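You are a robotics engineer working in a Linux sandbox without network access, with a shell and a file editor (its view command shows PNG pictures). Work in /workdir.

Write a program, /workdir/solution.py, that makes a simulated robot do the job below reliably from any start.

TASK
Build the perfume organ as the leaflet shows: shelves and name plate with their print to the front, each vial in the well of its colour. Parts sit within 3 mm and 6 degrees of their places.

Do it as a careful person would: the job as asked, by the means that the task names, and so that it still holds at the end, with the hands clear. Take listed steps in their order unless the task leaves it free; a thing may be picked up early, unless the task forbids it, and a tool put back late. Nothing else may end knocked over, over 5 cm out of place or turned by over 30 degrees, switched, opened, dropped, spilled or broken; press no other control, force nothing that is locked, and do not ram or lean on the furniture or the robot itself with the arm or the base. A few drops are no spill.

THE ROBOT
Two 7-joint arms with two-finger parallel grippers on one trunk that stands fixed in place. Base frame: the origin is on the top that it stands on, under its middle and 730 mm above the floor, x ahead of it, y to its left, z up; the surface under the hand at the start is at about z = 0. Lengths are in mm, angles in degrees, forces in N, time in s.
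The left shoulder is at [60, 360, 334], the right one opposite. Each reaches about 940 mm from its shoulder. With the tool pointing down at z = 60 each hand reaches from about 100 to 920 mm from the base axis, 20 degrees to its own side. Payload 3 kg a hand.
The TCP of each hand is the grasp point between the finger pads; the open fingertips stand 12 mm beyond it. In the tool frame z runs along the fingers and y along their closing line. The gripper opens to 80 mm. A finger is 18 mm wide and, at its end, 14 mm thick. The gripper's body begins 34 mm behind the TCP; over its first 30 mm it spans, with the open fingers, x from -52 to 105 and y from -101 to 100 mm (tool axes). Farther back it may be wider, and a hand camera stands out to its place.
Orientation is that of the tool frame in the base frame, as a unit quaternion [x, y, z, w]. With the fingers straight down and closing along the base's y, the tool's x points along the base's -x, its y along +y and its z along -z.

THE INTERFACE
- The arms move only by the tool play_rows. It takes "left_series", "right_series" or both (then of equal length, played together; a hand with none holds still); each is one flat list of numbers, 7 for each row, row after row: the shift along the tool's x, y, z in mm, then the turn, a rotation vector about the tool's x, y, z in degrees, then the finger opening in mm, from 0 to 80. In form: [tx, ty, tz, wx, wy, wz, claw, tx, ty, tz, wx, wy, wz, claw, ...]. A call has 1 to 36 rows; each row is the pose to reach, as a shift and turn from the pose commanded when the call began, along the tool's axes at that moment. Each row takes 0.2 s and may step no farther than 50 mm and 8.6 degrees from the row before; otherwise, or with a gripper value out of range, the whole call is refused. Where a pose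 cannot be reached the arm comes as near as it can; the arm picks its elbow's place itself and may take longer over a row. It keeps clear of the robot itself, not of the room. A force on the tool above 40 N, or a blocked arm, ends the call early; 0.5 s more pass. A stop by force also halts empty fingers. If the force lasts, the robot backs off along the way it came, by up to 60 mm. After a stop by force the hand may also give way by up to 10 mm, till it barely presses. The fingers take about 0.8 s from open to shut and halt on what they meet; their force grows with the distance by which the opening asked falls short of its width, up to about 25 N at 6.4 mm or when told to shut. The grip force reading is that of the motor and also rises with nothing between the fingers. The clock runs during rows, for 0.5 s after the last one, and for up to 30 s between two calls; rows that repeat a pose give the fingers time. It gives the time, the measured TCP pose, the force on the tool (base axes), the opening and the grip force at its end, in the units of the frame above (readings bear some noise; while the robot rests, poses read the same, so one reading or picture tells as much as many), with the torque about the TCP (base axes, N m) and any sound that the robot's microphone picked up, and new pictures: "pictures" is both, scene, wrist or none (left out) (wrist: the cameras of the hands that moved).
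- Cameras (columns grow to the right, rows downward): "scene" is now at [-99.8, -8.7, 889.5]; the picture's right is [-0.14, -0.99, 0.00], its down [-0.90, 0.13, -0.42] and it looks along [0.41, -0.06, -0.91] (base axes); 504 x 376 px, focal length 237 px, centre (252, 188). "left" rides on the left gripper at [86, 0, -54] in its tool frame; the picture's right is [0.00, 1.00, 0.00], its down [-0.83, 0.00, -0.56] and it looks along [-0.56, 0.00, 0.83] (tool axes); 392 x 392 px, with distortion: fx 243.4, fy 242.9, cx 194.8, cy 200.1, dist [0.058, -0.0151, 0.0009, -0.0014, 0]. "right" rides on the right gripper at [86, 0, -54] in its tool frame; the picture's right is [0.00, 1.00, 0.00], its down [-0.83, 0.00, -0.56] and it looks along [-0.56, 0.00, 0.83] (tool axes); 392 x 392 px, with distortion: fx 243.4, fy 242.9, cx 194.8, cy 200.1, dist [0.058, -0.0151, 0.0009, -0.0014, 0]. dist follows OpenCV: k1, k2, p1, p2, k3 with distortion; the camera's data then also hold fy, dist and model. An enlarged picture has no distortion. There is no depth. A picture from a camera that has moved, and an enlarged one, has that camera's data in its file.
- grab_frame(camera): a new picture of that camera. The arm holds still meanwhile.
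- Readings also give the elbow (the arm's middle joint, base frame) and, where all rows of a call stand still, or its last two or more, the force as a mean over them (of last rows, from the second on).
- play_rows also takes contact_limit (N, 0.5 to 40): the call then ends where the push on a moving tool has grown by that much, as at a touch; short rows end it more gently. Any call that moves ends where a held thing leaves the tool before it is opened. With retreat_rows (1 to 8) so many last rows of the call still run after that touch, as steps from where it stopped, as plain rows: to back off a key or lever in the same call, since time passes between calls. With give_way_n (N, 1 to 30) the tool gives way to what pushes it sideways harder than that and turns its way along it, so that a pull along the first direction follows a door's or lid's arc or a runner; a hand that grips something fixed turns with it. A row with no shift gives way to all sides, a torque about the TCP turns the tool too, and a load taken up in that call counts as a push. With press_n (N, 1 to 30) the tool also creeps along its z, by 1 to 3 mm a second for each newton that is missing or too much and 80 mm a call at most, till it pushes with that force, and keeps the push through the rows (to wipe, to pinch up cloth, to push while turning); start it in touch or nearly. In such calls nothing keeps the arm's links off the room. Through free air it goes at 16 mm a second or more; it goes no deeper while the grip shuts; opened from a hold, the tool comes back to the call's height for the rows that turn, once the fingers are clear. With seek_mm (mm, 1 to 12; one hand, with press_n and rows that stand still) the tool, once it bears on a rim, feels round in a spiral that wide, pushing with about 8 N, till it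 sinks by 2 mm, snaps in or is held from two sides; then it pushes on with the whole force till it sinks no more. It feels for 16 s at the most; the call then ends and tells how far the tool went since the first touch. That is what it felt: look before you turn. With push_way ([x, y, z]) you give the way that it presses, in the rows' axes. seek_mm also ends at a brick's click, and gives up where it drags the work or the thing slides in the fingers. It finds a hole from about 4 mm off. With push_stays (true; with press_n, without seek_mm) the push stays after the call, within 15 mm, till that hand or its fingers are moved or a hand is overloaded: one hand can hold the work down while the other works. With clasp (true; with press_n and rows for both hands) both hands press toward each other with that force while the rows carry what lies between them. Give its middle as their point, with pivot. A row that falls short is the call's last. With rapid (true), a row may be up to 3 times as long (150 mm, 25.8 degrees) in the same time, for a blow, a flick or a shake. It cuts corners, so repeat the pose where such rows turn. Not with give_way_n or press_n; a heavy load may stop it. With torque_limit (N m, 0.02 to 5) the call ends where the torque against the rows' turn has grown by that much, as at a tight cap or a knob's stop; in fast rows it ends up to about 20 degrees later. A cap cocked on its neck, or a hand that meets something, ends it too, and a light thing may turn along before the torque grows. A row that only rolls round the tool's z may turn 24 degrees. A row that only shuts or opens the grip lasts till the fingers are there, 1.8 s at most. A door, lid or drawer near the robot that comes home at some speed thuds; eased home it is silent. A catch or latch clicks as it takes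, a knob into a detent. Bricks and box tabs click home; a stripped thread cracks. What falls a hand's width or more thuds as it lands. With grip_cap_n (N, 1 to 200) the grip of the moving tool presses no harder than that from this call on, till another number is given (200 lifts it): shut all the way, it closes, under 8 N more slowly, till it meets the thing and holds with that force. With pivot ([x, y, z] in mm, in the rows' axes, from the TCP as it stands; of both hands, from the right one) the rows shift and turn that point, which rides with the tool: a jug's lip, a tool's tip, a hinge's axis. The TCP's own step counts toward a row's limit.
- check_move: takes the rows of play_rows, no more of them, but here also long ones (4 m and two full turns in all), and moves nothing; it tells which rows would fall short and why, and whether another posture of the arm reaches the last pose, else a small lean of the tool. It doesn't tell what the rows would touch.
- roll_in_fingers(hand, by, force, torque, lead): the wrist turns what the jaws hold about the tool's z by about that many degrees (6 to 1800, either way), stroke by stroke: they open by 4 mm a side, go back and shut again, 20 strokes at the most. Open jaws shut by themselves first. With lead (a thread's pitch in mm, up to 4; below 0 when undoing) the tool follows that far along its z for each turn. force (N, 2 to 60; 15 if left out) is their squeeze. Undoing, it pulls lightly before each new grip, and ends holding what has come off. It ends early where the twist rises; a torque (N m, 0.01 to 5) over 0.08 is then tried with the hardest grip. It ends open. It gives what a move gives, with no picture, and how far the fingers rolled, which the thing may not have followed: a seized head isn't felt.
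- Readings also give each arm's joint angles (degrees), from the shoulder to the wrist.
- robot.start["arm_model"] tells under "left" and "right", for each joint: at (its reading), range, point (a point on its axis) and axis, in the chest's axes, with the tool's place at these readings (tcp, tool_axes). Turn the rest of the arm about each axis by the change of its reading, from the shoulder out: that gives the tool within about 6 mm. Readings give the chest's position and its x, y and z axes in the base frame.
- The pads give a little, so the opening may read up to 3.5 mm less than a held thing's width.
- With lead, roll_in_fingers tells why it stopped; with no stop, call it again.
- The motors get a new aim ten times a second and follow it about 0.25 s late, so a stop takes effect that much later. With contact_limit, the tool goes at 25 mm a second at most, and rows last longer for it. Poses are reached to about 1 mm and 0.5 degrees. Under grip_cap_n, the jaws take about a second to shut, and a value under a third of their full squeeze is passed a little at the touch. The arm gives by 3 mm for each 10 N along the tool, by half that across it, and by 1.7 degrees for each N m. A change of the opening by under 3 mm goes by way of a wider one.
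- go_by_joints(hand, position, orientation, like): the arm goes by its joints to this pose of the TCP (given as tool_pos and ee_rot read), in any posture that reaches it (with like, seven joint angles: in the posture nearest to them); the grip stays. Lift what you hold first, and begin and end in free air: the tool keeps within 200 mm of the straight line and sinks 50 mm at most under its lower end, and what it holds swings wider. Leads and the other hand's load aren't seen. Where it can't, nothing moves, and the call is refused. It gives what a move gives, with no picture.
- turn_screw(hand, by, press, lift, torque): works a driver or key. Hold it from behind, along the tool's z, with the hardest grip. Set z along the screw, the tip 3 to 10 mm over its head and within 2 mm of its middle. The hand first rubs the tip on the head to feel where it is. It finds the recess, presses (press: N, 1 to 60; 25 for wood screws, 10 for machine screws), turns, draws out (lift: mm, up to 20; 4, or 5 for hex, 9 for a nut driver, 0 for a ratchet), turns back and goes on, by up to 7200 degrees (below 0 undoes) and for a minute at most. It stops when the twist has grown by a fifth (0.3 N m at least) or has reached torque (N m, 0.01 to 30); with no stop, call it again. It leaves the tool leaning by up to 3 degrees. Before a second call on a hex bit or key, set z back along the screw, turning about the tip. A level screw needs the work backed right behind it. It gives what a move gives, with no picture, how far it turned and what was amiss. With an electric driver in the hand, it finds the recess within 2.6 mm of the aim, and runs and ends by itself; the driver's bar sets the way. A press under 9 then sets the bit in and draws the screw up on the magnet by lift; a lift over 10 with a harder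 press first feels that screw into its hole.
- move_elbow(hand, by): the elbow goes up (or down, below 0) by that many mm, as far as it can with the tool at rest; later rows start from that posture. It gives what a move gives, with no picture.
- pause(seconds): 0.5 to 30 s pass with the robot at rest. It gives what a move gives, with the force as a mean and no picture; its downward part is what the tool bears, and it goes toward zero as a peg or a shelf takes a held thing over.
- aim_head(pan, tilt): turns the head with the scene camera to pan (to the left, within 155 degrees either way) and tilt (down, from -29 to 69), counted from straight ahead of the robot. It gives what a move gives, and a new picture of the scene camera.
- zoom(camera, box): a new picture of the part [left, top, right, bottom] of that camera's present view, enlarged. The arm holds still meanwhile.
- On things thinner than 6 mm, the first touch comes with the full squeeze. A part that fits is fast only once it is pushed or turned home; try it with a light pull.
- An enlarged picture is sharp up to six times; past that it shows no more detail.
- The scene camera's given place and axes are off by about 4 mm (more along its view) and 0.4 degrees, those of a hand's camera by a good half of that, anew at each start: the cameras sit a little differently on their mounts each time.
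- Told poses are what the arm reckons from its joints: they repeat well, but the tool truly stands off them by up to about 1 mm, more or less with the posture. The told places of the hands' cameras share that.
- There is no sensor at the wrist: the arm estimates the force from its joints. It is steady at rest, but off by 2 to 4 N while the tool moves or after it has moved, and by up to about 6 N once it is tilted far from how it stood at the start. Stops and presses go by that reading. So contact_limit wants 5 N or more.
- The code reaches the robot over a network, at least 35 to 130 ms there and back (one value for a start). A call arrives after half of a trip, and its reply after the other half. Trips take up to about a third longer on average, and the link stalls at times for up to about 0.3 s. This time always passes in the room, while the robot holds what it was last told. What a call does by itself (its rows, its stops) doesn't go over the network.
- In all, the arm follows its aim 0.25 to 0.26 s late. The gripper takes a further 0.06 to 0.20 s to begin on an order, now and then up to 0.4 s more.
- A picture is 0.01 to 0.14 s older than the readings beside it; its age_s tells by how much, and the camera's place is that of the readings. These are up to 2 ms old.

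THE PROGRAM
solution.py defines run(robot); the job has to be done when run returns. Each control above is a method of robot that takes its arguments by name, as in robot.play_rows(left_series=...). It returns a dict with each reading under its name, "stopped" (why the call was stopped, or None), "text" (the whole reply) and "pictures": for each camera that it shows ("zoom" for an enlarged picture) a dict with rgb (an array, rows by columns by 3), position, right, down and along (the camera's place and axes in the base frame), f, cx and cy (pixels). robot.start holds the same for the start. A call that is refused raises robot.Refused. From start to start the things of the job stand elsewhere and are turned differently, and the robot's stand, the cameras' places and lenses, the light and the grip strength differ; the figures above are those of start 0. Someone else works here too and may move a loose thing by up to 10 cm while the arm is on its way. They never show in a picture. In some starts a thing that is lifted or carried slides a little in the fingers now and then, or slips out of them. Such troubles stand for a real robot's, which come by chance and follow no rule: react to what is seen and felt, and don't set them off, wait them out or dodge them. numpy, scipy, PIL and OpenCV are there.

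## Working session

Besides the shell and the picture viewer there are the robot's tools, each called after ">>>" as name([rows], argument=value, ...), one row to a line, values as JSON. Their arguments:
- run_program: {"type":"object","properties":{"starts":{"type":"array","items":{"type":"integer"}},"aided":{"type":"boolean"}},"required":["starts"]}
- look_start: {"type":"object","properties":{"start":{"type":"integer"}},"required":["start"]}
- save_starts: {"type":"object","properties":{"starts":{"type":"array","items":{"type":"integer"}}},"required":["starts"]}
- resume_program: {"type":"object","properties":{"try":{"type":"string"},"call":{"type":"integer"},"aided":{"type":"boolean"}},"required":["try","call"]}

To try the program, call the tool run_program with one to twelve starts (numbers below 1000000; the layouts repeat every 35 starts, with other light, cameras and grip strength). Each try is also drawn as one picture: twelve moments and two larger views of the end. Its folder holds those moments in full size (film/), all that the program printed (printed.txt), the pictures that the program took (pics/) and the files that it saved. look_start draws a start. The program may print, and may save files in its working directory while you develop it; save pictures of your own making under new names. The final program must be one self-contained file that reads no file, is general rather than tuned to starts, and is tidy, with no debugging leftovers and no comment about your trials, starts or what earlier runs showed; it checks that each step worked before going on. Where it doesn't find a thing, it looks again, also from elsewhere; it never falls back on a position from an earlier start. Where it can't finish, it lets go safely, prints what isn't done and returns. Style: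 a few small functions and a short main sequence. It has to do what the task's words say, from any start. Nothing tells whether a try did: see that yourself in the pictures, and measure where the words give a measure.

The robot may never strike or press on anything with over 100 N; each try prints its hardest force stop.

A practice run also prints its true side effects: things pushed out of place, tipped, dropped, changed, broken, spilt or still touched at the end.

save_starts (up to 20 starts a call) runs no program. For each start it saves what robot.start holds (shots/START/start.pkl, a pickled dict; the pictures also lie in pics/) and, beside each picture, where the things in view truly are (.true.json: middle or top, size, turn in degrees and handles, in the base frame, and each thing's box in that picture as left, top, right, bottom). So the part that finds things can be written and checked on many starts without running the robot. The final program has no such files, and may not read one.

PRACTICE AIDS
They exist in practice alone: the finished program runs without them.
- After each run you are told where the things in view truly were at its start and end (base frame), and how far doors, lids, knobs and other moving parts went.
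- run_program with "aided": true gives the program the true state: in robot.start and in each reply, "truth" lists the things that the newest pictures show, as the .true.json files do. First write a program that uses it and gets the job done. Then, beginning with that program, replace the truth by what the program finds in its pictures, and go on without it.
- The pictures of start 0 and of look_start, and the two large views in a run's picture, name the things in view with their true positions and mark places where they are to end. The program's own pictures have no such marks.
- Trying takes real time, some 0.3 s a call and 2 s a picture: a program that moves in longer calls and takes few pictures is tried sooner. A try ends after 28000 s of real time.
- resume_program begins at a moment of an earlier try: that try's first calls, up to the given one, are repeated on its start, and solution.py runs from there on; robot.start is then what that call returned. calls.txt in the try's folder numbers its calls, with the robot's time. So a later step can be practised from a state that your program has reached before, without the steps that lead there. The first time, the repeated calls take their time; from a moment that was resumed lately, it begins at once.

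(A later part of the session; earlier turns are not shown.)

```bash
cd /workdir; cat src/c_fit.py src/d_search.py
```

```text
# ---------------------------------------------------------------- fitting a solid to the edges in pictures

def sample(image, pixels):
    at = (pixels - 0.5).astype(np.float32).reshape(len(pixels), -1, 2)
    return cv2.remap(image, at, None, cv2.INTER_LINEAR, borderMode=cv2.BORDER_REPLICATE).reshape(*pixels.shape[:-1], -1)


class View:
    """A picture without distortion and the pose of its camera (x right, y down, z along)."""

    def __init__(self, picture):
        self.rgb = picture["rgb"].astype(np.float32)
        self.f, self.centre = picture["f"], np.array([picture["cx"], picture["cy"]])
        self.size = np.array(self.rgb.shape[1::-1])
        self.pose = shift(*picture["position"])
        self.pose[:3, :3] = Rotation.from_matrix(np.array([picture[k] for k in ("right", "down", "along")]).T).as_matrix()

    @property
    def eye(self):
        return self.pose[:3, 3]

    def pixels(self, points):
        p = (points - self.eye) @ self.pose[:3, :3]
        return self.f * p[..., :2] / np.maximum(p[..., 2:], 1.0) + self.centre

    def shows(self, pixels, margin=3):
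        return ((pixels > margin) & (pixels < self.size - margin)).all(-1)


class Camera:
    def __init__(self, robot, name, picture):
        self.robot, self.name, self.whole = robot, name, View(picture)

    def enlarge(self, pose, points, margin=14):
        """A new picture of the part of the view that holds the points, the camera being at that pose."""
        self.whole.pose, size = pose, self.whole.size
        pixels = np.clip(self.whole.pixels(points), 0, size)
        half = size * np.clip(((np.ptp(pixels, axis=0) / 2 + margin) / size).max(), 1 / 12, 0.5)
        middle = np.clip((pixels.min(0) + pixels.max(0)) / 2, half, size - half)
        reply = self.robot.zoom(camera=self.name, box=[float(v) for v in (*(middle - half), *(middle + half))])
        return View(dict(reply["pictures"]["zoom"], position=pose[:3, 3]))


def spread(shifts, turns):
    """The covariance of a pose whose shifts and turns are in doubt by that much."""
    return np.diag(np.r_[np.ones(3) * shifts, np.ones(3) * turns] ** 2)


def in_sight(points, eye, solids):
    """Which points no solid (shape, pose) hides from the eye."""
    rays = points[:, None] + unit(eye - points)[:, None] * np.r_[1.2, 2.5:20:2.5, 20:220:4.0][:, None]
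    seen = np.ones(len(points), bool)
    for shape, pose in solids:
        local = carry(inv(pose), rays)
        near = ((local > shape.corners.min(0)) & (local < shape.corners.max(0))).all(-1)
        near &= norm(rays - points[:, None]) < norm(eye - points)[:, None] - 25
        seen[np.nonzero(near)[0][shape.distance(local[near]) < -0.05]] = False
    return seen


def telling_edges(shape, pose, view, solids):
    """The solid's edge samples that show in the view on their own: their places on it, pixels and directions."""
    outline = shape.outline(carry(inv(pose), view.eye))
    points = carry(pose, outline[:, :3])
    keep = view.shows(view.pixels(points))
    keep[keep] = in_sight(points[keep], view.eye, [(shape, pose), *solids])
    outline, points = outline[keep], points[keep]
    at = view.pixels(points)
    along = unit(view.pixels(points + 0.1 * outline[:, 3:] @ pose[:3, :3].T) - at)
    pitch = 2.7 * view.f / norm(points - view.eye)
    pairs = cKDTree(at).query_pairs(3.5 + pitch.max(initial=0), output_type="ndarray")
    i, j = np.vstack([pairs, pairs[:, ::-1]]).T
    lengthwise, across = (np.abs(((at[j] - at[i]) * way).sum(1)) for way in (along[i], along[i, ::-1] * [1, -1]))
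    abreast = (lengthwise < pitch[i]) & (np.abs((along[i] * along[j]).sum(1)) > 0.98) & (norm(points[j] - points[i]) > 4)
    keep = points[:, 2] > min(TRAY_TOP + 0.5, carry(pose, shape.corners)[:, 2].max() - 3)
    keep[i[abreast & (across > 0.8) & (across < 3.5)]] = False
    return outline[keep, :3], at[keep], along[keep]


class Scan:
    """The contrast across each edge sample of a solid, and how the samples move with its pose."""

    def __init__(self, shape, pose, view, solids, reach_mm):
        self.local, self.at, along = telling_edges(shape, pose, view, solids)
        self.view, self.across = view, along[:, ::-1] * [1, -1]
        self.scale = view.f / norm(carry(pose, shape.middle) - view.eye)
        self.reach = int(np.clip(reach_mm * self.scale, 5, 90))
        about = shift(*shape.middle)
        self.slopes = np.array([self.moved(pose @ about @ step(1e-2 * e) @ inv(about)) for e in np.eye(6)]).T * 1e2
        if len(self.at):
            offsets = np.arange(-self.reach, self.reach + 1)[:, None, None] * self.across[:, None, None]
            strip = sample(view.rgb, self.at[:, None, None] + offsets + np.arange(-2, 3)[:, None] * along[:, None, None])
            self.change = norm(gaussian_filter1d(strip.mean(2), 1.0, axis=1, order=1))
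            self.contrast = self.change / (self.change + 1.5 + 0.03 * gaussian_filter1d(strip.mean((2, 3)), 2.0, axis=1))

    def moved(self, pose):
        return ((self.view.pixels(carry(pose, self.local)) - self.at) * self.across).sum(1)

    def agreement(self, sixes, blur):
        """The summed contrast under the samples for each of many small steps of the pose."""
        spread = gaussian_filter1d(maximum_filter1d(self.contrast, 2 * int(blur) + 1, axis=1), max(blur, 0.5), axis=1)
        index = np.clip(np.rint(sixes @ self.slopes.T).astype(int) + self.reach, 0, 2 * self.reach)
        return spread[np.arange(len(spread)), index].sum(1)

    def nearest_edges(self):
        """Offset (px) and contrast of the best edge close to each sample."""
        c, rows = self.change, np.arange(len(self.change))
        peak = (c[:, 1:-1] >= c[:, :-2]) & (c[:, 1:-1] > c[:, 2:])
        offsets = np.arange(1 - self.reach, self.reach)
        k = np.argmax(peak * self.contrast[:, 1:-1] / (1 + (offsets / 3.0) ** 2), 1) + 1
        a, b, d = c[rows, k - 1], c[rows, k], c[rows, k + 1]
        return k - self.reach + 0.5 * (a - d) / np.minimum(a - 2 * b + d, -1e-6), self.contrast[rows, k] * peak[rows, k - 1]


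def fit(shape, guess, views, doubt, solids=()):
    """The pose near the guess at which the solid's edges lie on those in the views, and the share of them that do.
    doubt is the covariance of the guess, in the solid's axes about its middle."""
    about = shift(*shape.middle)
    rng = np.random.default_rng(0)
    sigma = np.sqrt(np.diag(doubt))
    reach = 2.5 * (sigma[:3].max() + np.radians(sigma[3:].max()) * norm(shape.corners - shape.middle).max())
    scans = [s for s in (Scan(shape, guess, v, solids, reach) for v in views) if len(s.at)]
    if sum(len(s.at) for s in scans) < 12:
        return guess, 0.0
    trust = np.linalg.inv(doubt)
    six, cloud = np.zeros(6), doubt * 1.5
    for _ in range(7):
        sixes = np.vstack([six, rng.multivariate_normal(six, cloud, 1500)])
        blurs = [0.25 * np.sqrt(np.mean((s.slopes @ cloud * s.slopes).sum(1))) for s in scans]
        score = sum(s.agreement(sixes, b) for s, b in zip(scans, blurs)) - 0.5 * (sixes @ trust * sixes).sum(1)
        best = sixes[np.argsort(-score)[:40]]
        six, cloud = best[:10].mean(0), np.cov(best.T) + cloud * 0.02
    for tolerance in (2.5, 1.5, 1.0):
        pose = guess @ about @ step(six) @ inv(about)
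        scans = [s for s in (Scan(shape, pose, v, solids, 0) for v in views) if len(s.at)]
        if not scans:
            return guess, 0.0
        slopes = np.vstack([s.slopes for s in scans])
        offsets, contrast = np.hstack([s.nearest_edges() for s in scans])
        change = np.zeros(6)
        for _ in range(8):
            miss = offsets - slopes @ change
            weight = contrast ** 2 / (1 + (miss / tolerance) ** 2) ** 2
            change = np.linalg.solve(slopes.T * weight @ slopes + trust, slopes.T * weight @ offsets - trust @ six)
        six = six + change
    close = np.abs(miss) < 1.0 + 0.25 * np.mean([s.scale for s in scans])
    return guess @ about @ step(six) @ inv(about), float(np.mean(close & (contrast > 0.3)))


# ---------------------------------------------------------------- searching the table for a part

FAR, NEAR, WIDE = 660, 20, 540
SURE = 1.55  # the merit from which a pose is beyond doubt


def to_lab(rgb):
    return cv2.cvtColor(np.clip(rgb / 255, 0, 1).astype(np.float32), cv2.COLOR_RGB2Lab)


def tint(lab):
    """Colours in a space where shade changes the first number alone."""
    light = lab[..., :1] + 16
    return np.concatenate([30 * np.log(light), 70 * lab[..., 1:] / light], -1)


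class Plan(View):
    """Pictures of the table from one place, redrawn at 1 mm a pixel as if the camera looked straight down."""

    def __init__(self, views):
        x, y, z = views[0].eye
        super().__init__(dict(rgb=np.full((FAR - NEAR, 2 * WIDE, 3), 170.0), position=(x, y, z), right=(0, -1, 0),
                              down=(-1, 0, 0), along=(0, 0, -1), f=z, cx=WIDE - y, cy=FAR - x))
        rows, columns = np.indices(self.rgb.shape[:2]) + 0.5
        table = np.dstack([FAR - rows, WIDE - columns, 0 * rows])
        for view in views:
            pixels = view.pixels(table)
            shown = view.shows(pixels, 1)
            rgb = sample(view.rgb, pixels)[shown]
            grey = rgb[(np.ptp(rgb, axis=1) < 0.2 * rgb.max(1)) & (rgb.sum(1) > np.percentile(rgb.sum(1), 40))]
            self.rgb[shown] = rgb * 170 / np.median(grey, axis=0)
        self.grid = table[30::3, 40:-40:3].reshape(-1, 3)
        self.tints = tint(to_lab(cv2.GaussianBlur(self.rgb, (0, 0), 1.0)))
        slopes = cv2.Sobel(self.tints, -1, 1, 0) + 1j * cv2.Sobel(self.tints, -1, 0, 1)
        twice = (slopes ** 2).sum(2)
        twice /= np.abs(twice) + 50
        self.grain = cv2.GaussianBlur(np.dstack([twice.real, twice.imag]).astype(np.float32), (0, 0), 1.5)

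    def bare(self, points, height=0.0):
        """Whether the bare table, or a bare tray at its height, shows at all these points."""
        pixels = self.pixels(points * [1, 1, 0] + [0, 0, height])
        off = np.abs(sample(self.tints, pixels) - tint(np.array(COLOURS["tray" if height else "table"], float))).max(1) > 6.5
        return self.shows(pixels).all() and off.mean() < (0.01 if height else 0.04)

    def colour_match(self, spots, pose, moves):
        """How well the spots that face the camera have their colours (0 to 1), for each shift of the pose."""
        points, normals = carry(pose, spots[:, :3]) + moves[:, None], spots[:, 3:6] @ pose[:3, :3].T
        facing = np.clip(4 * unit(self.eye - points[:, 0]) @ normals.T - 0.4, 0, 1)
        expected = tint(spots[:, 6:]) - np.outer(1 - np.clip(normals[:, 2], 0, 1), [10, 0, 0])
        seen, hue = sample(self.tints, self.pixels(points)), expected * [0, 1, 1]
        paler = np.clip(((seen - expected) * hue).sum(2) / ((hue ** 2).sum(1) + 1), -0.22, 0.1)
        miss = ((seen - expected - paler[..., None] * hue) ** 2).sum(2)
        return (facing / (1 + miss / 80)).sum(1) / (facing.sum(1) + 1e-6)

    def edge_match(self, edges, pose, moves):
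        """How well level edges lie along the picture's edges (-1 to 1), for each shift of the pose."""
        x, y, _ = (edges[:, 3:] @ pose[:3, :3].T).T
        grain = sample(self.grain, self.pixels(carry(pose, edges[:, :3]) + moves[:, None]))
        return (grain * np.c_[x * x - y * y, -2 * x * y]).sum(2).mean(1)

    def guesses(self, shape, rest):
        """Scores and likely poses of a solid that lies in the resting pose, somewhere and somehow turned."""
        on_top = lambda rows: in_sight(carry(rest, rows[:, :3]) + [0, 0, 5], np.array([0, 0, 3000.0]), [(shape, rest)])
        edges = shape.edges[(np.abs(shape.edges[:, 3:] @ rest[2, :3]) < 0.5) & on_top(shape.edges)]
        spots = shape.spots[on_top(shape.spots)]
        anchor = spots[[np.argmax(spots[:, :3] @ rest[2, :3] + 1000 * spots[:, 3:6] @ rest[2, :3])]]
        edges, spots = (rows[np.linspace(0, len(rows) - 1, min(48, len(rows))).astype(int)] for rows in (edges, spots))
        rest = shift(*-carry(rest, anchor[0, :3])[:2]) @ rest
        match = np.hstack([self.colour_match(anchor, rest, some) for some in np.array_split(self.grid, 4)])
        moves = self.grid[np.argsort(-match)[:np.clip((match > 0.55).sum(), 200, 12000)]]
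        for yaw in range(0, 360, 3) if len(shape.boxes) or rest[2, 2] < 0.9 else [-90]:
            pose = turn(z=yaw) @ rest
            colour = self.colour_match(spots, pose, moves)
            keep = np.argsort(-colour)[:len(moves) // 3]
            score = colour[keep] + self.edge_match(edges, pose, moves[keep])
            yield from ((score[k], shift(*moves[keep[k]]) @ pose) for k in np.argsort(-score)[:40])

    def judge(self, shape, guess, doubt, solids):
        """A merit and the fitted pose. The merit is 0 unless edges and colours show, and no like solid shows there."""
        pose, share = fit(shape, guess, [self], doubt, solids)
        spots = spots_in_sight(shape, pose, self, solids)
        colour = self.colour_match(spots, pose, np.zeros((1, 3)))[0] if len(spots) else 0
        likes = [pose] + [place for other, place in solids if np.array_equal(other.corners, shape.corners)]
        middles = self.pixels(np.array([carry(place, shape.middle) for place in likes]))
        shown = share > 0.5 and colour > 0.35 and (norm(middles[1:] - middles[0]) > 15).all()
        return shown * (share + colour + hue_match(shape, pose, [self], solids)), pose

    def search(self, shape, rest, doubt, solids):
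        """Judges the likeliest poses of a solid that is not where the other solids are; more of them while in doubt."""
        tried, count = [], 30
        for _, guess in sorted(self.guesses(shape, rest), key=lambda g: -g[0])[:1500]:
            inside = carry(guess, shape.blocks.mean(2))
            if len(tried) < count and all(norm(between(guess, other)) > 10 for other in tried) \
                    and all(other.distance(carry(inv(pose), inside)).min() > 1 for other, pose in solids):
                tried.append(guess)
                merit, pose = self.judge(shape, guess, doubt, solids)
                if clearance(shape, pose, solids) > -6:
                    count = 8 if merit > SURE else count
                    yield merit, pose

    def locate(self, shape, rests, doubt, solids, before=None):
        """The best merit and pose of a solid. The pose it had before stands unless another fits clearly better;
        the resting poses after the first count only where that one leaves doubt."""
        found = [(0 if before is None else 1.12 * self.judge(shape, before, spread(3, 1), solids)[0], before),
                 *self.search(shape, rests[0], doubt, solids)]
        for rest in rests[1:] if max(merit for merit, _ in found) < SURE else ():
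            found += self.search(shape, rest, doubt + spread((0, 0, 6), 0), solids)
        return max(found, key=lambda judged: judged[0])


def spots_in_sight(shape, pose, view, solids):
    points, normals = carry(pose, shape.spots[:, :3]), shape.spots[:, 3:6] @ pose[:3, :3].T
    facing = (unit(view.eye - points) * normals).sum(1) > 0.2
    return shape.spots[facing & view.shows(view.pixels(points))
                       & in_sight(points + 5.5 * normals, view.eye, [(shape, pose), *solids])]


def hue_match(shape, pose, views, solids):
    """How far the hues differ from spot to spot as they should; glare and a colour cast do not change its sign."""
    matches = []
    for view in views:
        spots = spots_in_sight(shape, pose, view, solids)
        if len(spots):
            pixels = view.pixels(carry(pose, spots[:, :3]))[:, None] + [[0, 0], [1, 0], [-1, 0], [0, 1], [0, -1]]
            seen, meant = (v[:, 1:] - v[:, 1:].mean(0) for v in (tint(to_lab(sample(view.rgb, pixels)).mean(1)), tint(spots[:, 6:])))
            matches.append((seen * meant).sum() / ((meant ** 2).sum() + 2000))
    return np.mean(matches or [0])
```

```bash
cd /workdir; cat src/e_arm.py src/f_parts.py
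```

```text
# ---------------------------------------------------------------- the arms

WRIST, LENS = np.array([[0, 0, -220], [86, 0, -54]])  # in the tool's frame


class Trouble(Exception):
    """A step did not go as planned."""


@lru_cache(maxsize=None)
def hand_shape(gap):
    """The hand in the tool's frame, with its fingers, body, motor, camera and wrist."""
    g = gap / 2
    finger = [(-9, 9, g, g + 14.5, -6, 12), (-10, 10, g + 5, g + 20, -14, -6), (-10.5, 10.5, g + 5, g + 26, -34, -14)]
    other = [(x0, x1, -y1, -y0, z0, z1) for x0, x1, y0, y1, z0, z1 in finger]
    return Shape(boxes=finger + other + [(-19, 19, -95, 95, -45, -34), (-22, 22, -101, 101, -110, -45),
                                         (-52, -22, -17, 17, -82, -45), (72, 108, -22, 22, -84, -48),
                                         (22, 80, -12, 12, -105, -65)], rods=[(0, 0, 46, -300, -95)])


def pad_shape(gap):
    """Those edges of the two finger pads that show sharply in the hand's camera."""
    edges = [((8.9, 1, 9.3), (8.9, 8.5, 9.3)), ((8.9, 9.5, 8.3), (8.9, 9.5, -5.8)), ((8.9, 8.5, -5.8), (8.9, 0, -5.8)),
             ((8.9, 0, -5.8), (-8.9, 0, -5.8)), ((-8.9, 0, -5.8), (-8.9, 7.5, -5.8))]
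    return Shape(boxes=[(-8.8, 8.8, y, y + 9, -5.7, 9) for y in (-gap / 2 - 9, gap / 2)],
                 edges=[line(*(np.array(e) + [0, gap / 2, 0]) * [1, s, 1], 0.6) for e in edges for s in (-1, 1)])


class Chain:
    """The joints of an arm, to tell beforehand how freely it reaches a pose."""

    def __init__(self, start, name):
        model = start["arm_model"][name]
        self.at = np.radians(model["at"])
        self.low, self.high = np.radians(model["range"]).T
        self.points, self.axes = np.add(model["point"], start["chest position"]), unit(np.array(model["axis"]))
        self.tool = shift(*np.add(model["tcp"], start["chest position"]))
        self.tool[:3, :3] = np.transpose(model["tool_axes"])

    def forward(self, joints):
        """The tool's pose and how it moves with each joint."""
        links = [np.eye(4)]
        for point, spin in zip(self.points, Rotation.from_rotvec(self.axes * (joints - self.at)[:, None]).as_matrix()):
            link = shift(*(point - spin @ point))
            link[:3, :3] = spin
            links.append(links[-1] @ link)
        pose, links = links[-1] @ self.tool, np.array(links[:-1])
        points, axes = (np.einsum("kij,kj->ki", links[:, :3, :3], v) for v in (self.points, self.axes))
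        return pose, np.vstack([np.cross(axes, pose[:3, 3] - points - links[:, :3, 3]).T / 300, axes.T])

    def solve(self, goal, joints, rounds):
        """The joints for the goal, and how far (degrees) they stay from their limits; below zero if out of reach."""
        for k in range(rounds):
            pose, slopes = self.forward(joints)
            miss = np.r_[(goal - pose)[:3, 3] / 300, Rotation.from_matrix(goal[:3, :3] @ pose[:3, :3].T).as_rotvec()]
            back = slopes.T @ np.linalg.inv(slopes @ slopes.T + 1e-4 * np.eye(6))
            urge = 0.02 / np.maximum(self.high - joints, 0.05) ** 2 - 0.02 / np.maximum(joints - self.low, 0.05) ** 2
            urge = np.clip(urge + joints * [0, 0, 0.1, 0, 0.2, 0, 0], -0.2, 0.2) * (k < rounds - 3)
            change = back @ miss - urge + back @ slopes @ urge
            joints = np.clip(joints + change / max(1, 2 * np.abs(change).max()), self.low, self.high)
        margin = np.degrees(np.minimum(joints - self.low, self.high - joints).min())
        return joints, margin if norm(miss) < 0.005 else -300 * norm(miss)

    def ease_at(self, goal):
        """The joints' margin at the goal and on the way up from it."""
        x, y, _ = goal[:3, 3] - self.points[0]
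        seeds = [np.r_[np.arctan2(y, x) * self.axes[0, 2], np.radians([10, 0, 130, 0, 40, roll])] for roll in (-150, 60)]
        joints, ease = max((self.solve(goal, seed, 24) for seed in seeds), key=lambda found: found[1])
        return min(ease, self.solve(shift(z=85) @ goal, joints, 12)[1]) if ease > 0 else ease

    def ease_along(self, poses, joints):
        least = np.inf
        for pose in poses:
            joints, margin = self.solve(pose, joints, 6)
            if (least := min(least, margin)) < 0:
                break
        return least

    def arc(self, a, b, laps):
        """Poses from a to b, the wrist going round the shoulder and the tool turning so many laps more than it has to."""
        (ra, wa), (rb, wb) = ((np.hypot(x, y), np.arctan2(y, x)) for x, y, _ in (carry(p, WRIST) - self.points[0] for p in (a, b)))
        yaw = wrap(heading(b) - heading(a)) + 360 * laps
        lean = between(a, turn(z=-yaw) @ b)[3:]
        n = int(max(norm([ra - rb, max(ra, rb) * (wa - wb), (a - b)[2, 3]]) / 38, (abs(yaw) + norm(lean)) / 7.5)) + 1
        poses = []
        for t in np.arange(1, n + 1) / n:
            r, w, ahead, _, z = np.r_[ra, wa, a[:3, 3]] * (1 - t) + np.r_[rb, wb, b[:3, 3]] * t
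            pose = turn(z=yaw * t) @ a @ turn(*lean * t)
            x, y, _ = self.points[0] + [r * np.cos(w), r * np.sin(w), 0] - pose[:3, :3] @ WRIST
            pose[:3, 3] = min(x, max(ahead, 450)), y, z
            poses += straight([a, *poses][-1], pose, 48, 8.3)
        return poses or [b]


class Arm:
    def __init__(self, robot, name):
        self.robot, self.name, self.chain = robot, name, Chain(robot.start, name)
        self.opening, self.load = 80.0, None
        self.read(robot.start)
        self.aim = self.pose
        self.camera = Camera(robot, name, robot.start["pictures"][name])
        self.mount = inv(self.pose) @ self.camera.whole.pose
        self.shoulder = self.chain.points[0]
        self.outward = np.sign(self.shoulder[1])

    @property
    def rest(self):
        """Where the hand is out of the head camera's way; with a load it stays over the table."""
        if not self.load:
            return shift(220, 800 * self.outward, 420) @ downward(180 + 60 * self.outward)
        x, y, _ = self.aim[:3, 3] - self.shoulder
        pose = turn(z=-np.degrees(np.arctan2(y, x))) @ self.aim
        pose[:3, 3] = 470 - pose[0, :3] @ WRIST / 2, 380 * self.outward, 230
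        return pose

    @property
    def holds(self):
        return bool(self.load) and abs(self.gap - self.load.grip.width) < 3.8

    @property
    def solid(self):
        return hand_shape(self.gap), self.pose

    def read(self, reply):
        self.pose = shift(*reply[self.name + "_tool_pos"])
        self.pose[:3, :3] = Rotation.from_quat(reply[self.name + "_ee_rot"]).as_matrix()
        self.gap, self.force = reply[self.name + "_finger_gap"], np.array(reply[self.name + "_ft_force"])
        self.joints = np.radians(reply[self.name + "_joint angles"])
        if self.load:
            self.load.part.pose = self.pose @ self.load.hold

    def rows(self, poses):
        series, last = [], np.zeros(3)
        for pose in poses:
            six = between(self.aim, pose)
            last = min((six[3:] + 360 * k * unit(six[3:]) for k in (-1, 0, 1)), key=lambda spin: norm(spin - last))
            series += [*six[:3], *last, self.opening]
        return {self.name + "_series": [float(v) for v in series]}

    def play(self, poses, opening=None, **options):
        """Runs through the poses; returns why it stopped early, if it did."""
        self.opening = self.opening if opening is None else opening
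        while poses:
            n = len(list(itertools.takewhile(lambda p: norm(between(self.aim, p)[3:]) < 160, poses[:36])))
            reply = self.robot.play_rows(**self.rows(poses[:n]), **options)
            self.read(reply)
            miss = between(poses[n - 1], self.pose)
            if reply["stopped"] or norm(miss) > 25:
                self.aim = self.pose
                return reply["stopped"] or f"the {self.name} arm falls short"
            self.aim, poses = poses[n - 1] @ step(miss * (0.5 if norm(miss) < 1.5 else 1.0)), poses[n:]
        return None

    def follow(self, poses, **options):
        if why := self.play(poses, **options):
            raise Trouble(why)

    def glide(self, goal, pitch=30.0, **options):
        return self.play(straight(self.aim, goal, pitch, pitch / 4.3) + [goal], **options)

    def grip(self, opening):
        self.play([self.aim] * 2, opening)

    def reaches(self, poses):
        poses = poses[:-1][::len(poses) // 30 + 1] + poses[-1:]
        return "every row is in reach" in self.robot.check_move(**self.rows(poses))["text"]

    def look(self, points):
        """A picture of the points. The camera's axes are told more finely than the tool's, so they are kept."""
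        self.read(self.robot.pause(seconds=0.5))
        view = self.camera.enlarge(self.pose @ self.mount, points)
        self.pose[:3, :3] = view.pose[:3, :3] @ self.mount[:3, :3].T
        view.pose = self.pose @ self.mount
        return view

    def calibrate(self):
        """Finds where the camera truly sits on the hand, from where the finger pads show."""
        self.grip(70.0)
        pads = pad_shape(self.gap)
        views = [self.look(carry(self.pose, corners * 1.1)) for corners in np.split(pads.corners, 2)]
        fits = [fit(pads, self.pose @ shift(*off), views, spread(2.5, (0.4, 0.03, 0.03)))
                for off in itertools.product((-4.5, 0, 4.5), repeat=3)]
        seen, share = max(fits, key=lambda found: found[1] - norm((found[0] - self.pose)[:3, 3]) / 80)
        if share > 0.5:
            self.mount[:3, 3] -= between(self.pose, seen)[:3]

    def raise_elbow(self):
        self.read(self.robot.move_elbow(hand=self.name, by=300))
        self.aim = self.pose


# ---------------------------------------------------------------- the parts, their places and how to hold them

@dataclass(eq=False)
class Grip:
    pose: np.ndarray  # of the tool, in the part's frame
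    width: float
    opening: float
    cost: float = 0.0
    corner: np.ndarray = None  # of the part, that enters a slot first; x points out of the part
    righting: float = 0.0  # the share of a part's tilt that the closing fingers take away
    homing: bool = True  # whether it serves to put the part in its place, or only to move it to a bare spot

    @property
    def hand(self):
        return hand_shape(self.opening), self.pose

    def stance(self, pose):
        """The part's pose once the fingers have closed on it."""
        roll = np.degrees(np.arctan2(pose[2, 1], pose[2, 2]))
        return pose @ shift(z=SHELF_TOP / 2) @ turn(x=-roll * self.righting) @ shift(z=-SHELF_TOP / 2)

    def upon(self, pose):
        return self.stance(pose) @ self.pose


@dataclass(eq=False)
class Part:
    name: str
    shape: Shape
    place: np.ndarray  # in the base's frame
    grips: list = ()
    rests_on: tuple = ()
    depth: float = 0.0  # how far it sinks into or onto what it rests on before it is let go
    entry: tuple = (0, 0, 0, 0, 0, 0)  # where it is let go, seen from its place
    slant: tuple = (0, 0)  # of its way down, which keeps it off its neighbours and its place in sight
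    rests: list = ()  # how it may lie about, the usual way first
    roll: float = 1.5  # how far it may then be tipped about its x
    lookalikes: list = ()  # the moves by which its outline may be mistaken; colours alone then tell its front
    pose: np.ndarray = None
    done: bool = False
    attempts: tuple = ()  # the arms and grips that have failed to get it
    placed_with: tuple = None  # the arm and the grip, for as long as it is taken to be in its place

    @property
    def solid(self):
        return self.shape, self.pose

    @property
    def corners(self):
        return carry(self.pose, self.shape.corners)

    @property
    def seat(self):
        """Its place, as the things that it rests on stand now."""
        seats = [under.pose @ inv(under.place) @ self.place for under in self.rests_on]
        if len(seats) == 1:
            return seats[0]
        a, b = (carry(seat, np.array([x, 0, 0])) for seat, x in zip(seats, (-SIDE_X, SIDE_X)))
        return shift(*(a + b) / 2) @ turn(z=np.degrees(np.arctan2(*(b - a)[1::-1])))

    @property
    def goal(self):
        return self.seat @ step(self.entry)

    def above(self, height):
        return shift(z=height) @ self.goal @ shift(*np.multiply(self.slant, height - self.depth - 3))

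    @property
    def seated(self):
        miss = between(*(pose @ shift(*self.shape.middle) for pose in (self.seat, self.pose)))
        return norm(miss[:3]) < 3 and norm(miss[3:6 if len(self.shape.boxes) else 5]) < 6


@dataclass(eq=False)
class Load:
    part: Part
    grip: Grip
    origin: np.ndarray = None  # where it lay
    tries: int = 0

    @property
    def hold(self):
        """The part's pose in the tool's frame."""
        return inv(self.grip.pose)


OVERTURNED = shift(z=SHELF_TOP) @ turn(x=180)
FLAT_PLATE, FLAT_VIAL = [turn(x=90), turn(x=-90)], [turn(y=90) @ turn(z=90)]
FLAT_SIDE = [flat @ turn(z=90) for flat in FLAT_PLATE]


def lifting_grips(flats, points, width, thickness):
    """Across a part that has fallen over in one of those ways, at these points, to hold it out to the other hand."""
    return [Grip(shift(*point) @ inv(flat) @ shift(z=14 - thickness / 2 + abs(lean) / 9) @ downward(yaw) @ turn(y=lean),
                 width, width + 12, 8 + abs(lean) / 8, homing=False)
            for flat in flats for point in points for yaw in (0, 180) for lean in (0, -20, 20)]


def base_grips():
    """The open fingertips just short of one of its edges, to push it; the hand upright or leaning over it."""
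    return [Grip(turn(z=edge) @ shift(half + off, aside, height) @ turn(y=-lean) @ downward(yaw), 80, 80, lean / 15)
            for edge, half in ((0, 115), (90, 92), (180, 115), (270, 92)) for aside in (0, -30, 30, -60, 60)
            for off, height, lean in ((14, 19, 0), (10, 22, 23)) for yaw in (0, 180)]


def side_grips():
    """By the faces of its top step."""
    return [Grip(shift(0, 33, STEP_Z[0] - 7) @ downward(yaw) @ turn(y=lean), 8, 24, cost + abs(lean) / 8,
                 shift(y=66) @ turn(z=90)) for yaw, cost in ((90, 0), (-90, 2)) for lean in (0, -20, 20)] \
        + lifting_grips(FLAT_SIDE, [(0, -14, STEP_Z[1] / 2)], STEP_Z[1], 8)


def shelf_grips():
    """With a finger in each of two wells; or across the shelf, which then hides its place from the camera."""
    return [Grip(shift(x, 0, SHELF_TOP + 3) @ downward(yaw), 27.4, 41.5, cost)
            for x in (-28, 28) for yaw, cost in ((-90, 0), (90, 2))] \
        + [Grip(shift(x, 0, SHELF_TOP + 2) @ downward(yaw) @ turn(y=lean), 42, 54, 6 + abs(lean) / 8 + abs(x) / 15,
                righting=0.6, homing=False)
           for x in (0, -45, 45, -85, 85) for yaw in (0, 180) for lean in (0, -20, 20, -40, 40)] \
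        + lifting_grips([turn(x=180)], [(x, 0, SHELF_TOP / 2) for x in (0, -60, 60)], 42, SHELF_TOP)


def vial_grips():
    """By its cap."""
    return [Grip(shift(z=VIAL_TOP - 5) @ downward(yaw) @ turn(y=lean), 21, 34, abs(lean) / 5 + abs(aside) ** 0.5)
            for lean in (0, 25) for aside in (0, -20, 20, -55, 55, 90) for yaw in (aside - 90, aside + 90)] \
        + lifting_grips(FLAT_VIAL, [(0, 0, 22)], 27.4, 27.4)


def plate_grips():
    """By one end, with the hand leaning out past the vials."""
    return [Grip(end @ shift(-4, 0, PLATE_TOP + 2) @ downward(180) @ turn(y=34), 6, 16, 0, end)
            for end in (turn(z=yaw) @ shift(x=70) for yaw in (0, 180))] \
        + lifting_grips(FLAT_PLATE, [(x, 0, PLATE_TOP / 2) for x in (-20, 20)], PLATE_TOP, 6)


def make_kit():
    """The parts in the leaflet's order. The name plate is let go half in and tipped forward, and slides home."""
    slopes = [shift(z=z) @ turn(y=pitch) for z, pitch in ((8, 0), (40, 16), (40, -16))]
    base = Part("base", base_shape(), np.eye(4), base_grips(), rests=[np.eye(4)], done=True)
    sides = [Part(f"{name} side", side_shape(), shift(x, SIDE_Y, SLOT_FLOOR), side_grips(), (base,), 10,
                  slant=(-np.sign(x) / 2, 0), rests=[shift(z=4), shift(z=16), *shift(z=14) @ FLAT_SIDE])
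             for name, x in (("left", -SIDE_X), ("right", SIDE_X))]
    shelves = [Part(f"{colour} shelf", shelf_shape(colour), shift(0, SIDE_Y + y, SLOT_FLOOR + z), shelf_grips(), sides, PEG,
                    slant=(0, -0.35), rests=[*slopes, shift(z=24), *slopes @ OVERTURNED], roll=10,
                    lookalikes=[shift(WELL_X[0]), shift(WELL_X[2]), OVERTURNED])
               for colour, y, z in zip(LEAFLET, STEP_Y, STEP_Z)]
    vials = [Part(f"{colour} vial", vial_shape(colour), shelf.place @ shift(x, 0, WELL_FLOOR), vial_grips(), (shelf,), 10,
                  rests=[shift(z=8), shift(z=20), *shift(z=22) @ FLAT_VIAL])
             for shelf, colours in zip(shelves, LEAFLET.values()) for colour, x in zip(colours, WELL_X)]
    plate = Part("name plate", plate_shape(), shift(0, PLATE_Y, PLATE_FLOOR), plate_grips(), (base,), 4,
                 entry=(0, 0.2, 5, 12, 0, 0), rests=[shift(z=4), *shift(z=12) @ FLAT_PLATE])
    return [base, *sides, *shelves, *vials, plate]


def joined(parts):
    """One solid of parts that sit at their places."""
    shapes = [(part.shape, part.place[:3, 3]) for part in parts]
    return Shape(np.vstack([s.boxes + at[:, None] for s, at in shapes]),
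                 np.vstack([s.rods + [x, y, 0, z, z] for s, (x, y, z) in shapes]),
                 [s.edges + np.pad(at, (0, 3)) for s, at in shapes], [s.spots + np.pad(at, (0, 6)) for s, at in shapes])


def level(pose):
    return shift(*pose[:3, 3]) @ turn(z=heading(pose))
```

```bash
cd /workdir; sed -n 1,270p src/g_bench.py
```

```text
# ---------------------------------------------------------------- getting about

LIFT, HOVER = 30, 70
MEETINGS = [shift(440, 0, 325) @ turn(*spin) for spin in Rotation.create_group("O").as_rotvec(degrees=True)]
DETOURS = np.r_[[[[0, 0], [0, 0]], [[90, 0], [0, 0]], [[120, 0], [90, 0]]],
                np.random.default_rng(0).uniform(-1, 1, (20, 2, 2)) * [[130], [60]]]
TABLE = Shape(boxes=[(-100, 740, -500, 480, -50, 0)]), np.eye(4)
FIXTURES = [(Shape(boxes=[(735, 800, -900, 900, 0, 900)]), np.eye(4)),  # the wall
            (Shape(boxes=[(0, 200, -260, 260, -100, 260)]), shift(x=528) @ turn(y=29)),  # the leaflet
            (Shape(boxes=[(-150, 72, -30, 30, 80, 125)], rods=[(-10, 0, 55, 0, 400)]
                   + [(60, y, radius, z, 420) for y in (-360, 360) for radius, z in ((66, 0), (95, 150))]), np.eye(4))]  # the robot's mast and shoulders


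def best(rated, count):
    return sorted(rated, key=rated.get, reverse=True)[:count]


class Room:
    """Where the parts are, and the arms' ways between them. One arm works while the other waits aside."""

    def __init__(self, robot):
        self.parts = make_kit()
        self.base = self.parts[0]
        self.arms = [Arm(robot, name) for name in ("left", "right")]
        self.busy, self.waiting = None, []

    @property
    def holder(self):
        return next((arm for arm in self.arms if arm.load), None)

    @property
    def built(self):
        return [part for part in self.parts if part.done]

    def solids(self, *but):
        return [p.solid for p in self.parts if p.pose is not None and p not in but] + self.waiting

    def is_clear(self, arm, poses, load, fixtures, gap=12):
        """Whether the hand and its load stay that far off everything else at all these poses."""
        others = self.solids(load and load.part) + fixtures + [TABLE]
        moving = [(hand_shape(arm.opening), np.eye(4))] + ([(load.part.shape, load.hold)] if load else [])
        return all(clearance(shape, tool @ hold, others, gap) >= gap for tool in poses for shape, hold in moving)

    def way_to(self, arm, goal, load=None, lead=(), tail=(), detours=DETOURS[:1]):
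        """The lowest clear way up, over and down to the goal, between a lead and a tail; None if there is none.
        A detour tells how far it slants on the way up and on the way down."""
        start = [arm.aim, *lead][-1]
        for detour in detours:
            refusals = 0
            for height in min(start[2, 3], goal[2, 3]) + np.arange(0, 251, 25):
                a, b = (shift(*slant, max(0, height - p[2, 3])) @ p for p, slant in zip((start, goal), detour))
                up, down = straight(start, a), straight(b, goal)
                for laps in (0, -1, 1) if refusals < 3 and self.is_clear(arm, [a], load, []) else ():
                    cruise = arm.chain.arc(a, b, laps)
                    way = [*lead, *up, *cruise, *down, goal, *tail]
                    if arm.chain.ease_along(way, arm.joints) < 2 - 2 * detour[1].any():
                        continue
                    slants = (straight(start, a, 8) + straight(b, goal, 8)) if detour.any() or self.waiting else []
                    if not (self.is_clear(arm, cruise, load, FIXTURES) and self.is_clear(arm, slants, load, FIXTURES, 2)):
                        break
                    if arm.reaches(way):
                        return way
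                    refusals += 1
        return None

    def travel(self, arm, goal):
        way = self.way_to(arm, goal, arm.load, detours=DETOURS)
        if not way:
            raise Trouble(f"the {arm.name} arm finds no way")
        arm.follow(way)

    def call_up(self, arm):
        if self.busy and arm is not self.busy:
            self.travel(self.busy, self.busy.rest)
            self.waiting = []
            if not self.busy.load:
                self.busy.raise_elbow()
        self.busy = arm

    def join_in(self, arm):
        """Lets the arm work while the busy one holds still where it is."""
        self.busy, self.waiting = arm, [self.busy.solid]

    def rate(self, part, pose, options=None):
        """Those options (arm, grip) that suit the part at that pose, and how well."""
        others, rated, gaps = self.solids(part) + FIXTURES + [TABLE], {}, {}
        for arm, grip in itertools.product(self.arms, part.grips) if options is None else options:
            tool = grip.upon(pose)
            if grip not in gaps:
                gaps[grip] = clearance(hand_shape(grip.opening), tool, others, 8)
            crowding = max([280, 230] - norm((carry(tool, np.array([WRIST, LENS])) - arm.shoulder * [1, -1, 1])[:, :2]))
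            if gaps[grip] > 1.5 and crowding < 85 and (ease := arm.chain.ease_at(tool)) > 4:
                strain = max(crowding, 0) / 6 + max(norm((carry(tool, WRIST) - arm.shoulder)[:2]) - 720, 0) / 12
                rated[arm, grip] = min(ease, 16) + gaps[grip] - grip.cost - strain + 3 * (arm is self.busy)
        return rated

    def choose(self, part, here, target):
        """The best of the options rated here that also takes the part to the target, or None. Those that fail
        are marked down."""
        there = self.rate(part, target, here)
        for arm, grip in best({option: min(here[option], there[option]) for option in there}, 4):
            self.call_up(arm)
            lead, tool = [], grip.upon(part.pose)
            if not arm.load:
                arm.opening = grip.opening
                lead = self.way_to(arm, tool @ shift(z=-45), tail=[tool, shift(z=LIFT) @ tool])
            if lead is not None and self.way_to(arm, shift(z=HOVER) @ target @ grip.pose, Load(part, grip), lead,
                                                [target @ grip.pose], DETOURS[:3]):
                return arm, grip
            here[arm, grip] -= 15 if lead is not None else 100
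        return None


# ---------------------------------------------------------------- looking

TILES = [rectangle(x, y, 0, 160, 250) for x in (180, 480) for y in (-250, 250)]


class Lookout(Room):
    def __init__(self, robot):
        super().__init__(robot)
        self.head = Camera(robot, "scene", robot.aim_head(pan=0, tilt=63)["pictures"]["scene"])
        self.plan = None

    def move_organ(self, pose):
        """Takes note that the base is at that pose, with all that has been put on it."""
        self.base.pose = level(pose)
        for part in self.parts:
            if part.placed_with:
                part.pose = self.base.pose @ part.place

    def look_down(self):
        self.call_up(None)
        self.plan = Plan([self.head.enlarge(self.head.whole.pose, tile, 0) for tile in TILES])
        return self.plan

    def plans(self):
        """The table as the head sees it and then, if the hands are empty, as each of them does from its side."""
        yield self.look_down()
        for arm in () if self.holder else self.arms:
            self.call_up(arm)
            self.travel(arm, shift(430, arm.shoulder[1], 330) @ downward(90 * arm.outward))
            yield Plan([arm.look(tile) for tile in TILES])

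    def survey(self):
        """Looks for the organ and the loose parts, from elsewhere too while one of them is in doubt."""
        loose = [] if self.holder else [part for part in self.parts[1:] if part.pose is None or not part.placed_with]
        merits, found = dict.fromkeys(sorted(loose, key=lambda p: -len(p.rests_on) - len(p.shape.rods)), 0), False
        for plan in self.plans():
            found = found or self.find_organ(plan)
            for part in list(merits):
                doubt = spread((3, 3, 1.5), (part.roll, part.roll / 3 + 1, 2))
                merit, pose = plan.locate(part.shape, part.rests, doubt, self.solids(*merits) + FIXTURES, part.pose)
                if merit > merits[part]:
                    merits[part], part.pose = merit, pose
                    part.placed_with = part.placed_with if part.placed_with and part.seated else None
                if merit > SURE:
                    del merits[part]
            if found and not merits:
                break
        if self.base.pose is None:
            raise Trouble("the base is not to be seen")

    def find_organ(self, plan):
        """Finds the base with what is built on it; of these parts, the topmost are in doubt unless they show."""
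        built = self.built
        merit, pose = plan.locate(joined(built), self.base.rests, spread((3, 3, 1), (0.3, 0.3, 1.5)), FIXTURES, self.base.pose)
        if not merit:
            return False
        self.move_organ(pose)
        for part in () if self.holder else built[1:]:
            if not any(part in other.rests_on for other in built):
                part.done = plan.judge(part.shape, part.pose, spread(3, 1), self.solids(part))[0] > 0
        return True

    def align_head(self):
        """Corrects the head camera's told place by where a hand's camera sees the base."""
        if self.find_organ(self.look_down()):
            told = self.base.pose
            self.move_organ(self.inspect(self.arms[1], self.base, shift(*told[:3, 3] + [40, -30, 110]) @ downward(-90), [told]))
            self.head.whole.pose[:2, 3] += (self.base.pose - told)[:2, 3]

    def face_labels(self):
        """The vials come packed with their labels facing the same way as the sides."""
        for part in self.parts:
            if "vial" in part.name and part.pose is not None and self.parts[1].pose is not None:
                part.pose = part.pose @ turn(z=heading(self.parts[1].pose) - heading(part.pose))

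    def refit(self, part, views, doubt, arm, guess=None):
        return fit(part.shape, part.pose if guess is None else guess, views, doubt, self.solids(part) + [arm.solid])

    def inspect(self, arm, part, tool, guesses):
        """The pose of the part, as seen from two places above the tool's pose. It is near one of the guesses, the
        first most likely; it is taken to be upside down only where that fits clearly better."""
        self.call_up(arm)
        views = []
        for post in [shift(z=85) @ tool @ shift(x, y) for x, y in ((0, -35), (0, 35), (0, 0), (35, 0))] + [tool @ shift(z=-45)]:
            if len(views) < 2 and (way := self.way_to(arm, post)):
                arm.follow(way)
                views.append(arm.look(part.corners))
        views = views or [arm.look(part.corners)]
        doubt = spread(5, (part.roll / 2 + 1, part.roll / 5 + 2, 3))
        fits = [self.refit(part, views, doubt, arm, guess) for guess in guesses]
        pose, share = fits[np.argmax([share - 0.1 * (k > 0) - 0.2 * (p[2, 2] < -0.5) for k, (p, share) in enumerate(fits)])]
        if share < 0.7:
            pose, share = self.refit(part, views, doubt, arm, pose)
        if share < 0.45:
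            part.pose = part.pose if part is self.base else None
            raise Trouble(f"the {part.name} is not where it was")
        twins = [pose @ turn(z=180)] if part.lookalikes else []
        return max([pose, *twins], key=lambda p: hue_match(part.shape, p, views, self.solids(part)))

    def sight_seat(self, arm, part, doubt):
        """Looks at the organ, and closely at what the part is to rest on."""
        unders, built = part.rests_on, self.built
        view = arm.look(np.vstack([under.corners for under in unders]))
        pose, share = fit(joined(built), self.base.pose, [view], spread((doubt, doubt, 1), (0.25, 0.25, doubt / 3)),
                          self.solids(*built) + [arm.solid])
        if share < 0.45:
            raise Trouble("the organ is not where it was")
        self.move_organ(pose)
        for under in unders:
            if under is not self.base:
                under.pose, _ = self.refit(under, [view], spread(0.7, (0.3, 0.3, 0.4)), arm)

    def sight_load(self, arm):
        """Looks how the load lies in the hand. That it has slid along the fingers, or even turned between them,
        is believed only where it fits clearly better."""
        part, grip, axes = arm.load.part, arm.load.grip, np.kron(np.eye(2), arm.load.hold[:3, :3])
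        view = arm.look(part.corners)
        doubts = spread(0.4, 0.3), spread((0.5, 0.3, 5), (0.3, 0.7, 0.3)), spread((4, 0.3, 5), (0.3, 5, 0.3))
        fits = [self.refit(part, [view], axes.T @ doubt @ axes, arm, arm.pose @ arm.load.hold) for doubt in doubts]
        part.pose, share = fits[np.argmax(np.subtract([share for _, share in fits], (0, 0.03, 0.2)))]
        if share > 0.45:
            arm.load.grip = replace(grip, pose=inv(part.pose) @ arm.pose)
        return share > 0.45


# ---------------------------------------------------------------- building

class Bench(Lookout):
    ready = False

    def get_ready(self):
        for arm in self.arms:
            self.travel(arm, arm.rest)
            arm.calibrate()
        self.align_head()
        self.survey()
        self.face_labels()
        self.ready = True

    def free_slide(self, wanted):
        """The greater part of that shift that the base can make over bare table."""
        rim = carry(self.base.pose, loop(rectangle(0, 0, 0, 118, 95), 8.0)[:, :3])
        for share in np.linspace(20 / norm(wanted), 1, 30):
            points = rim + share * wanted
            if not self.plan.bare(points[self.base.shape.distance(carry(inv(self.base.pose), points)) > 12]):
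                break
        return share * wanted

    def make_room(self):
        """Pushes the base to where the hands have room on all its sides."""
        base, pose = self.base, self.base.pose
        wanted = 340 - 40 * pose[1, 0] - pose[0, 3]
        if abs(wanted) < 45 or self.holder:
            return
        self.look_down()
```

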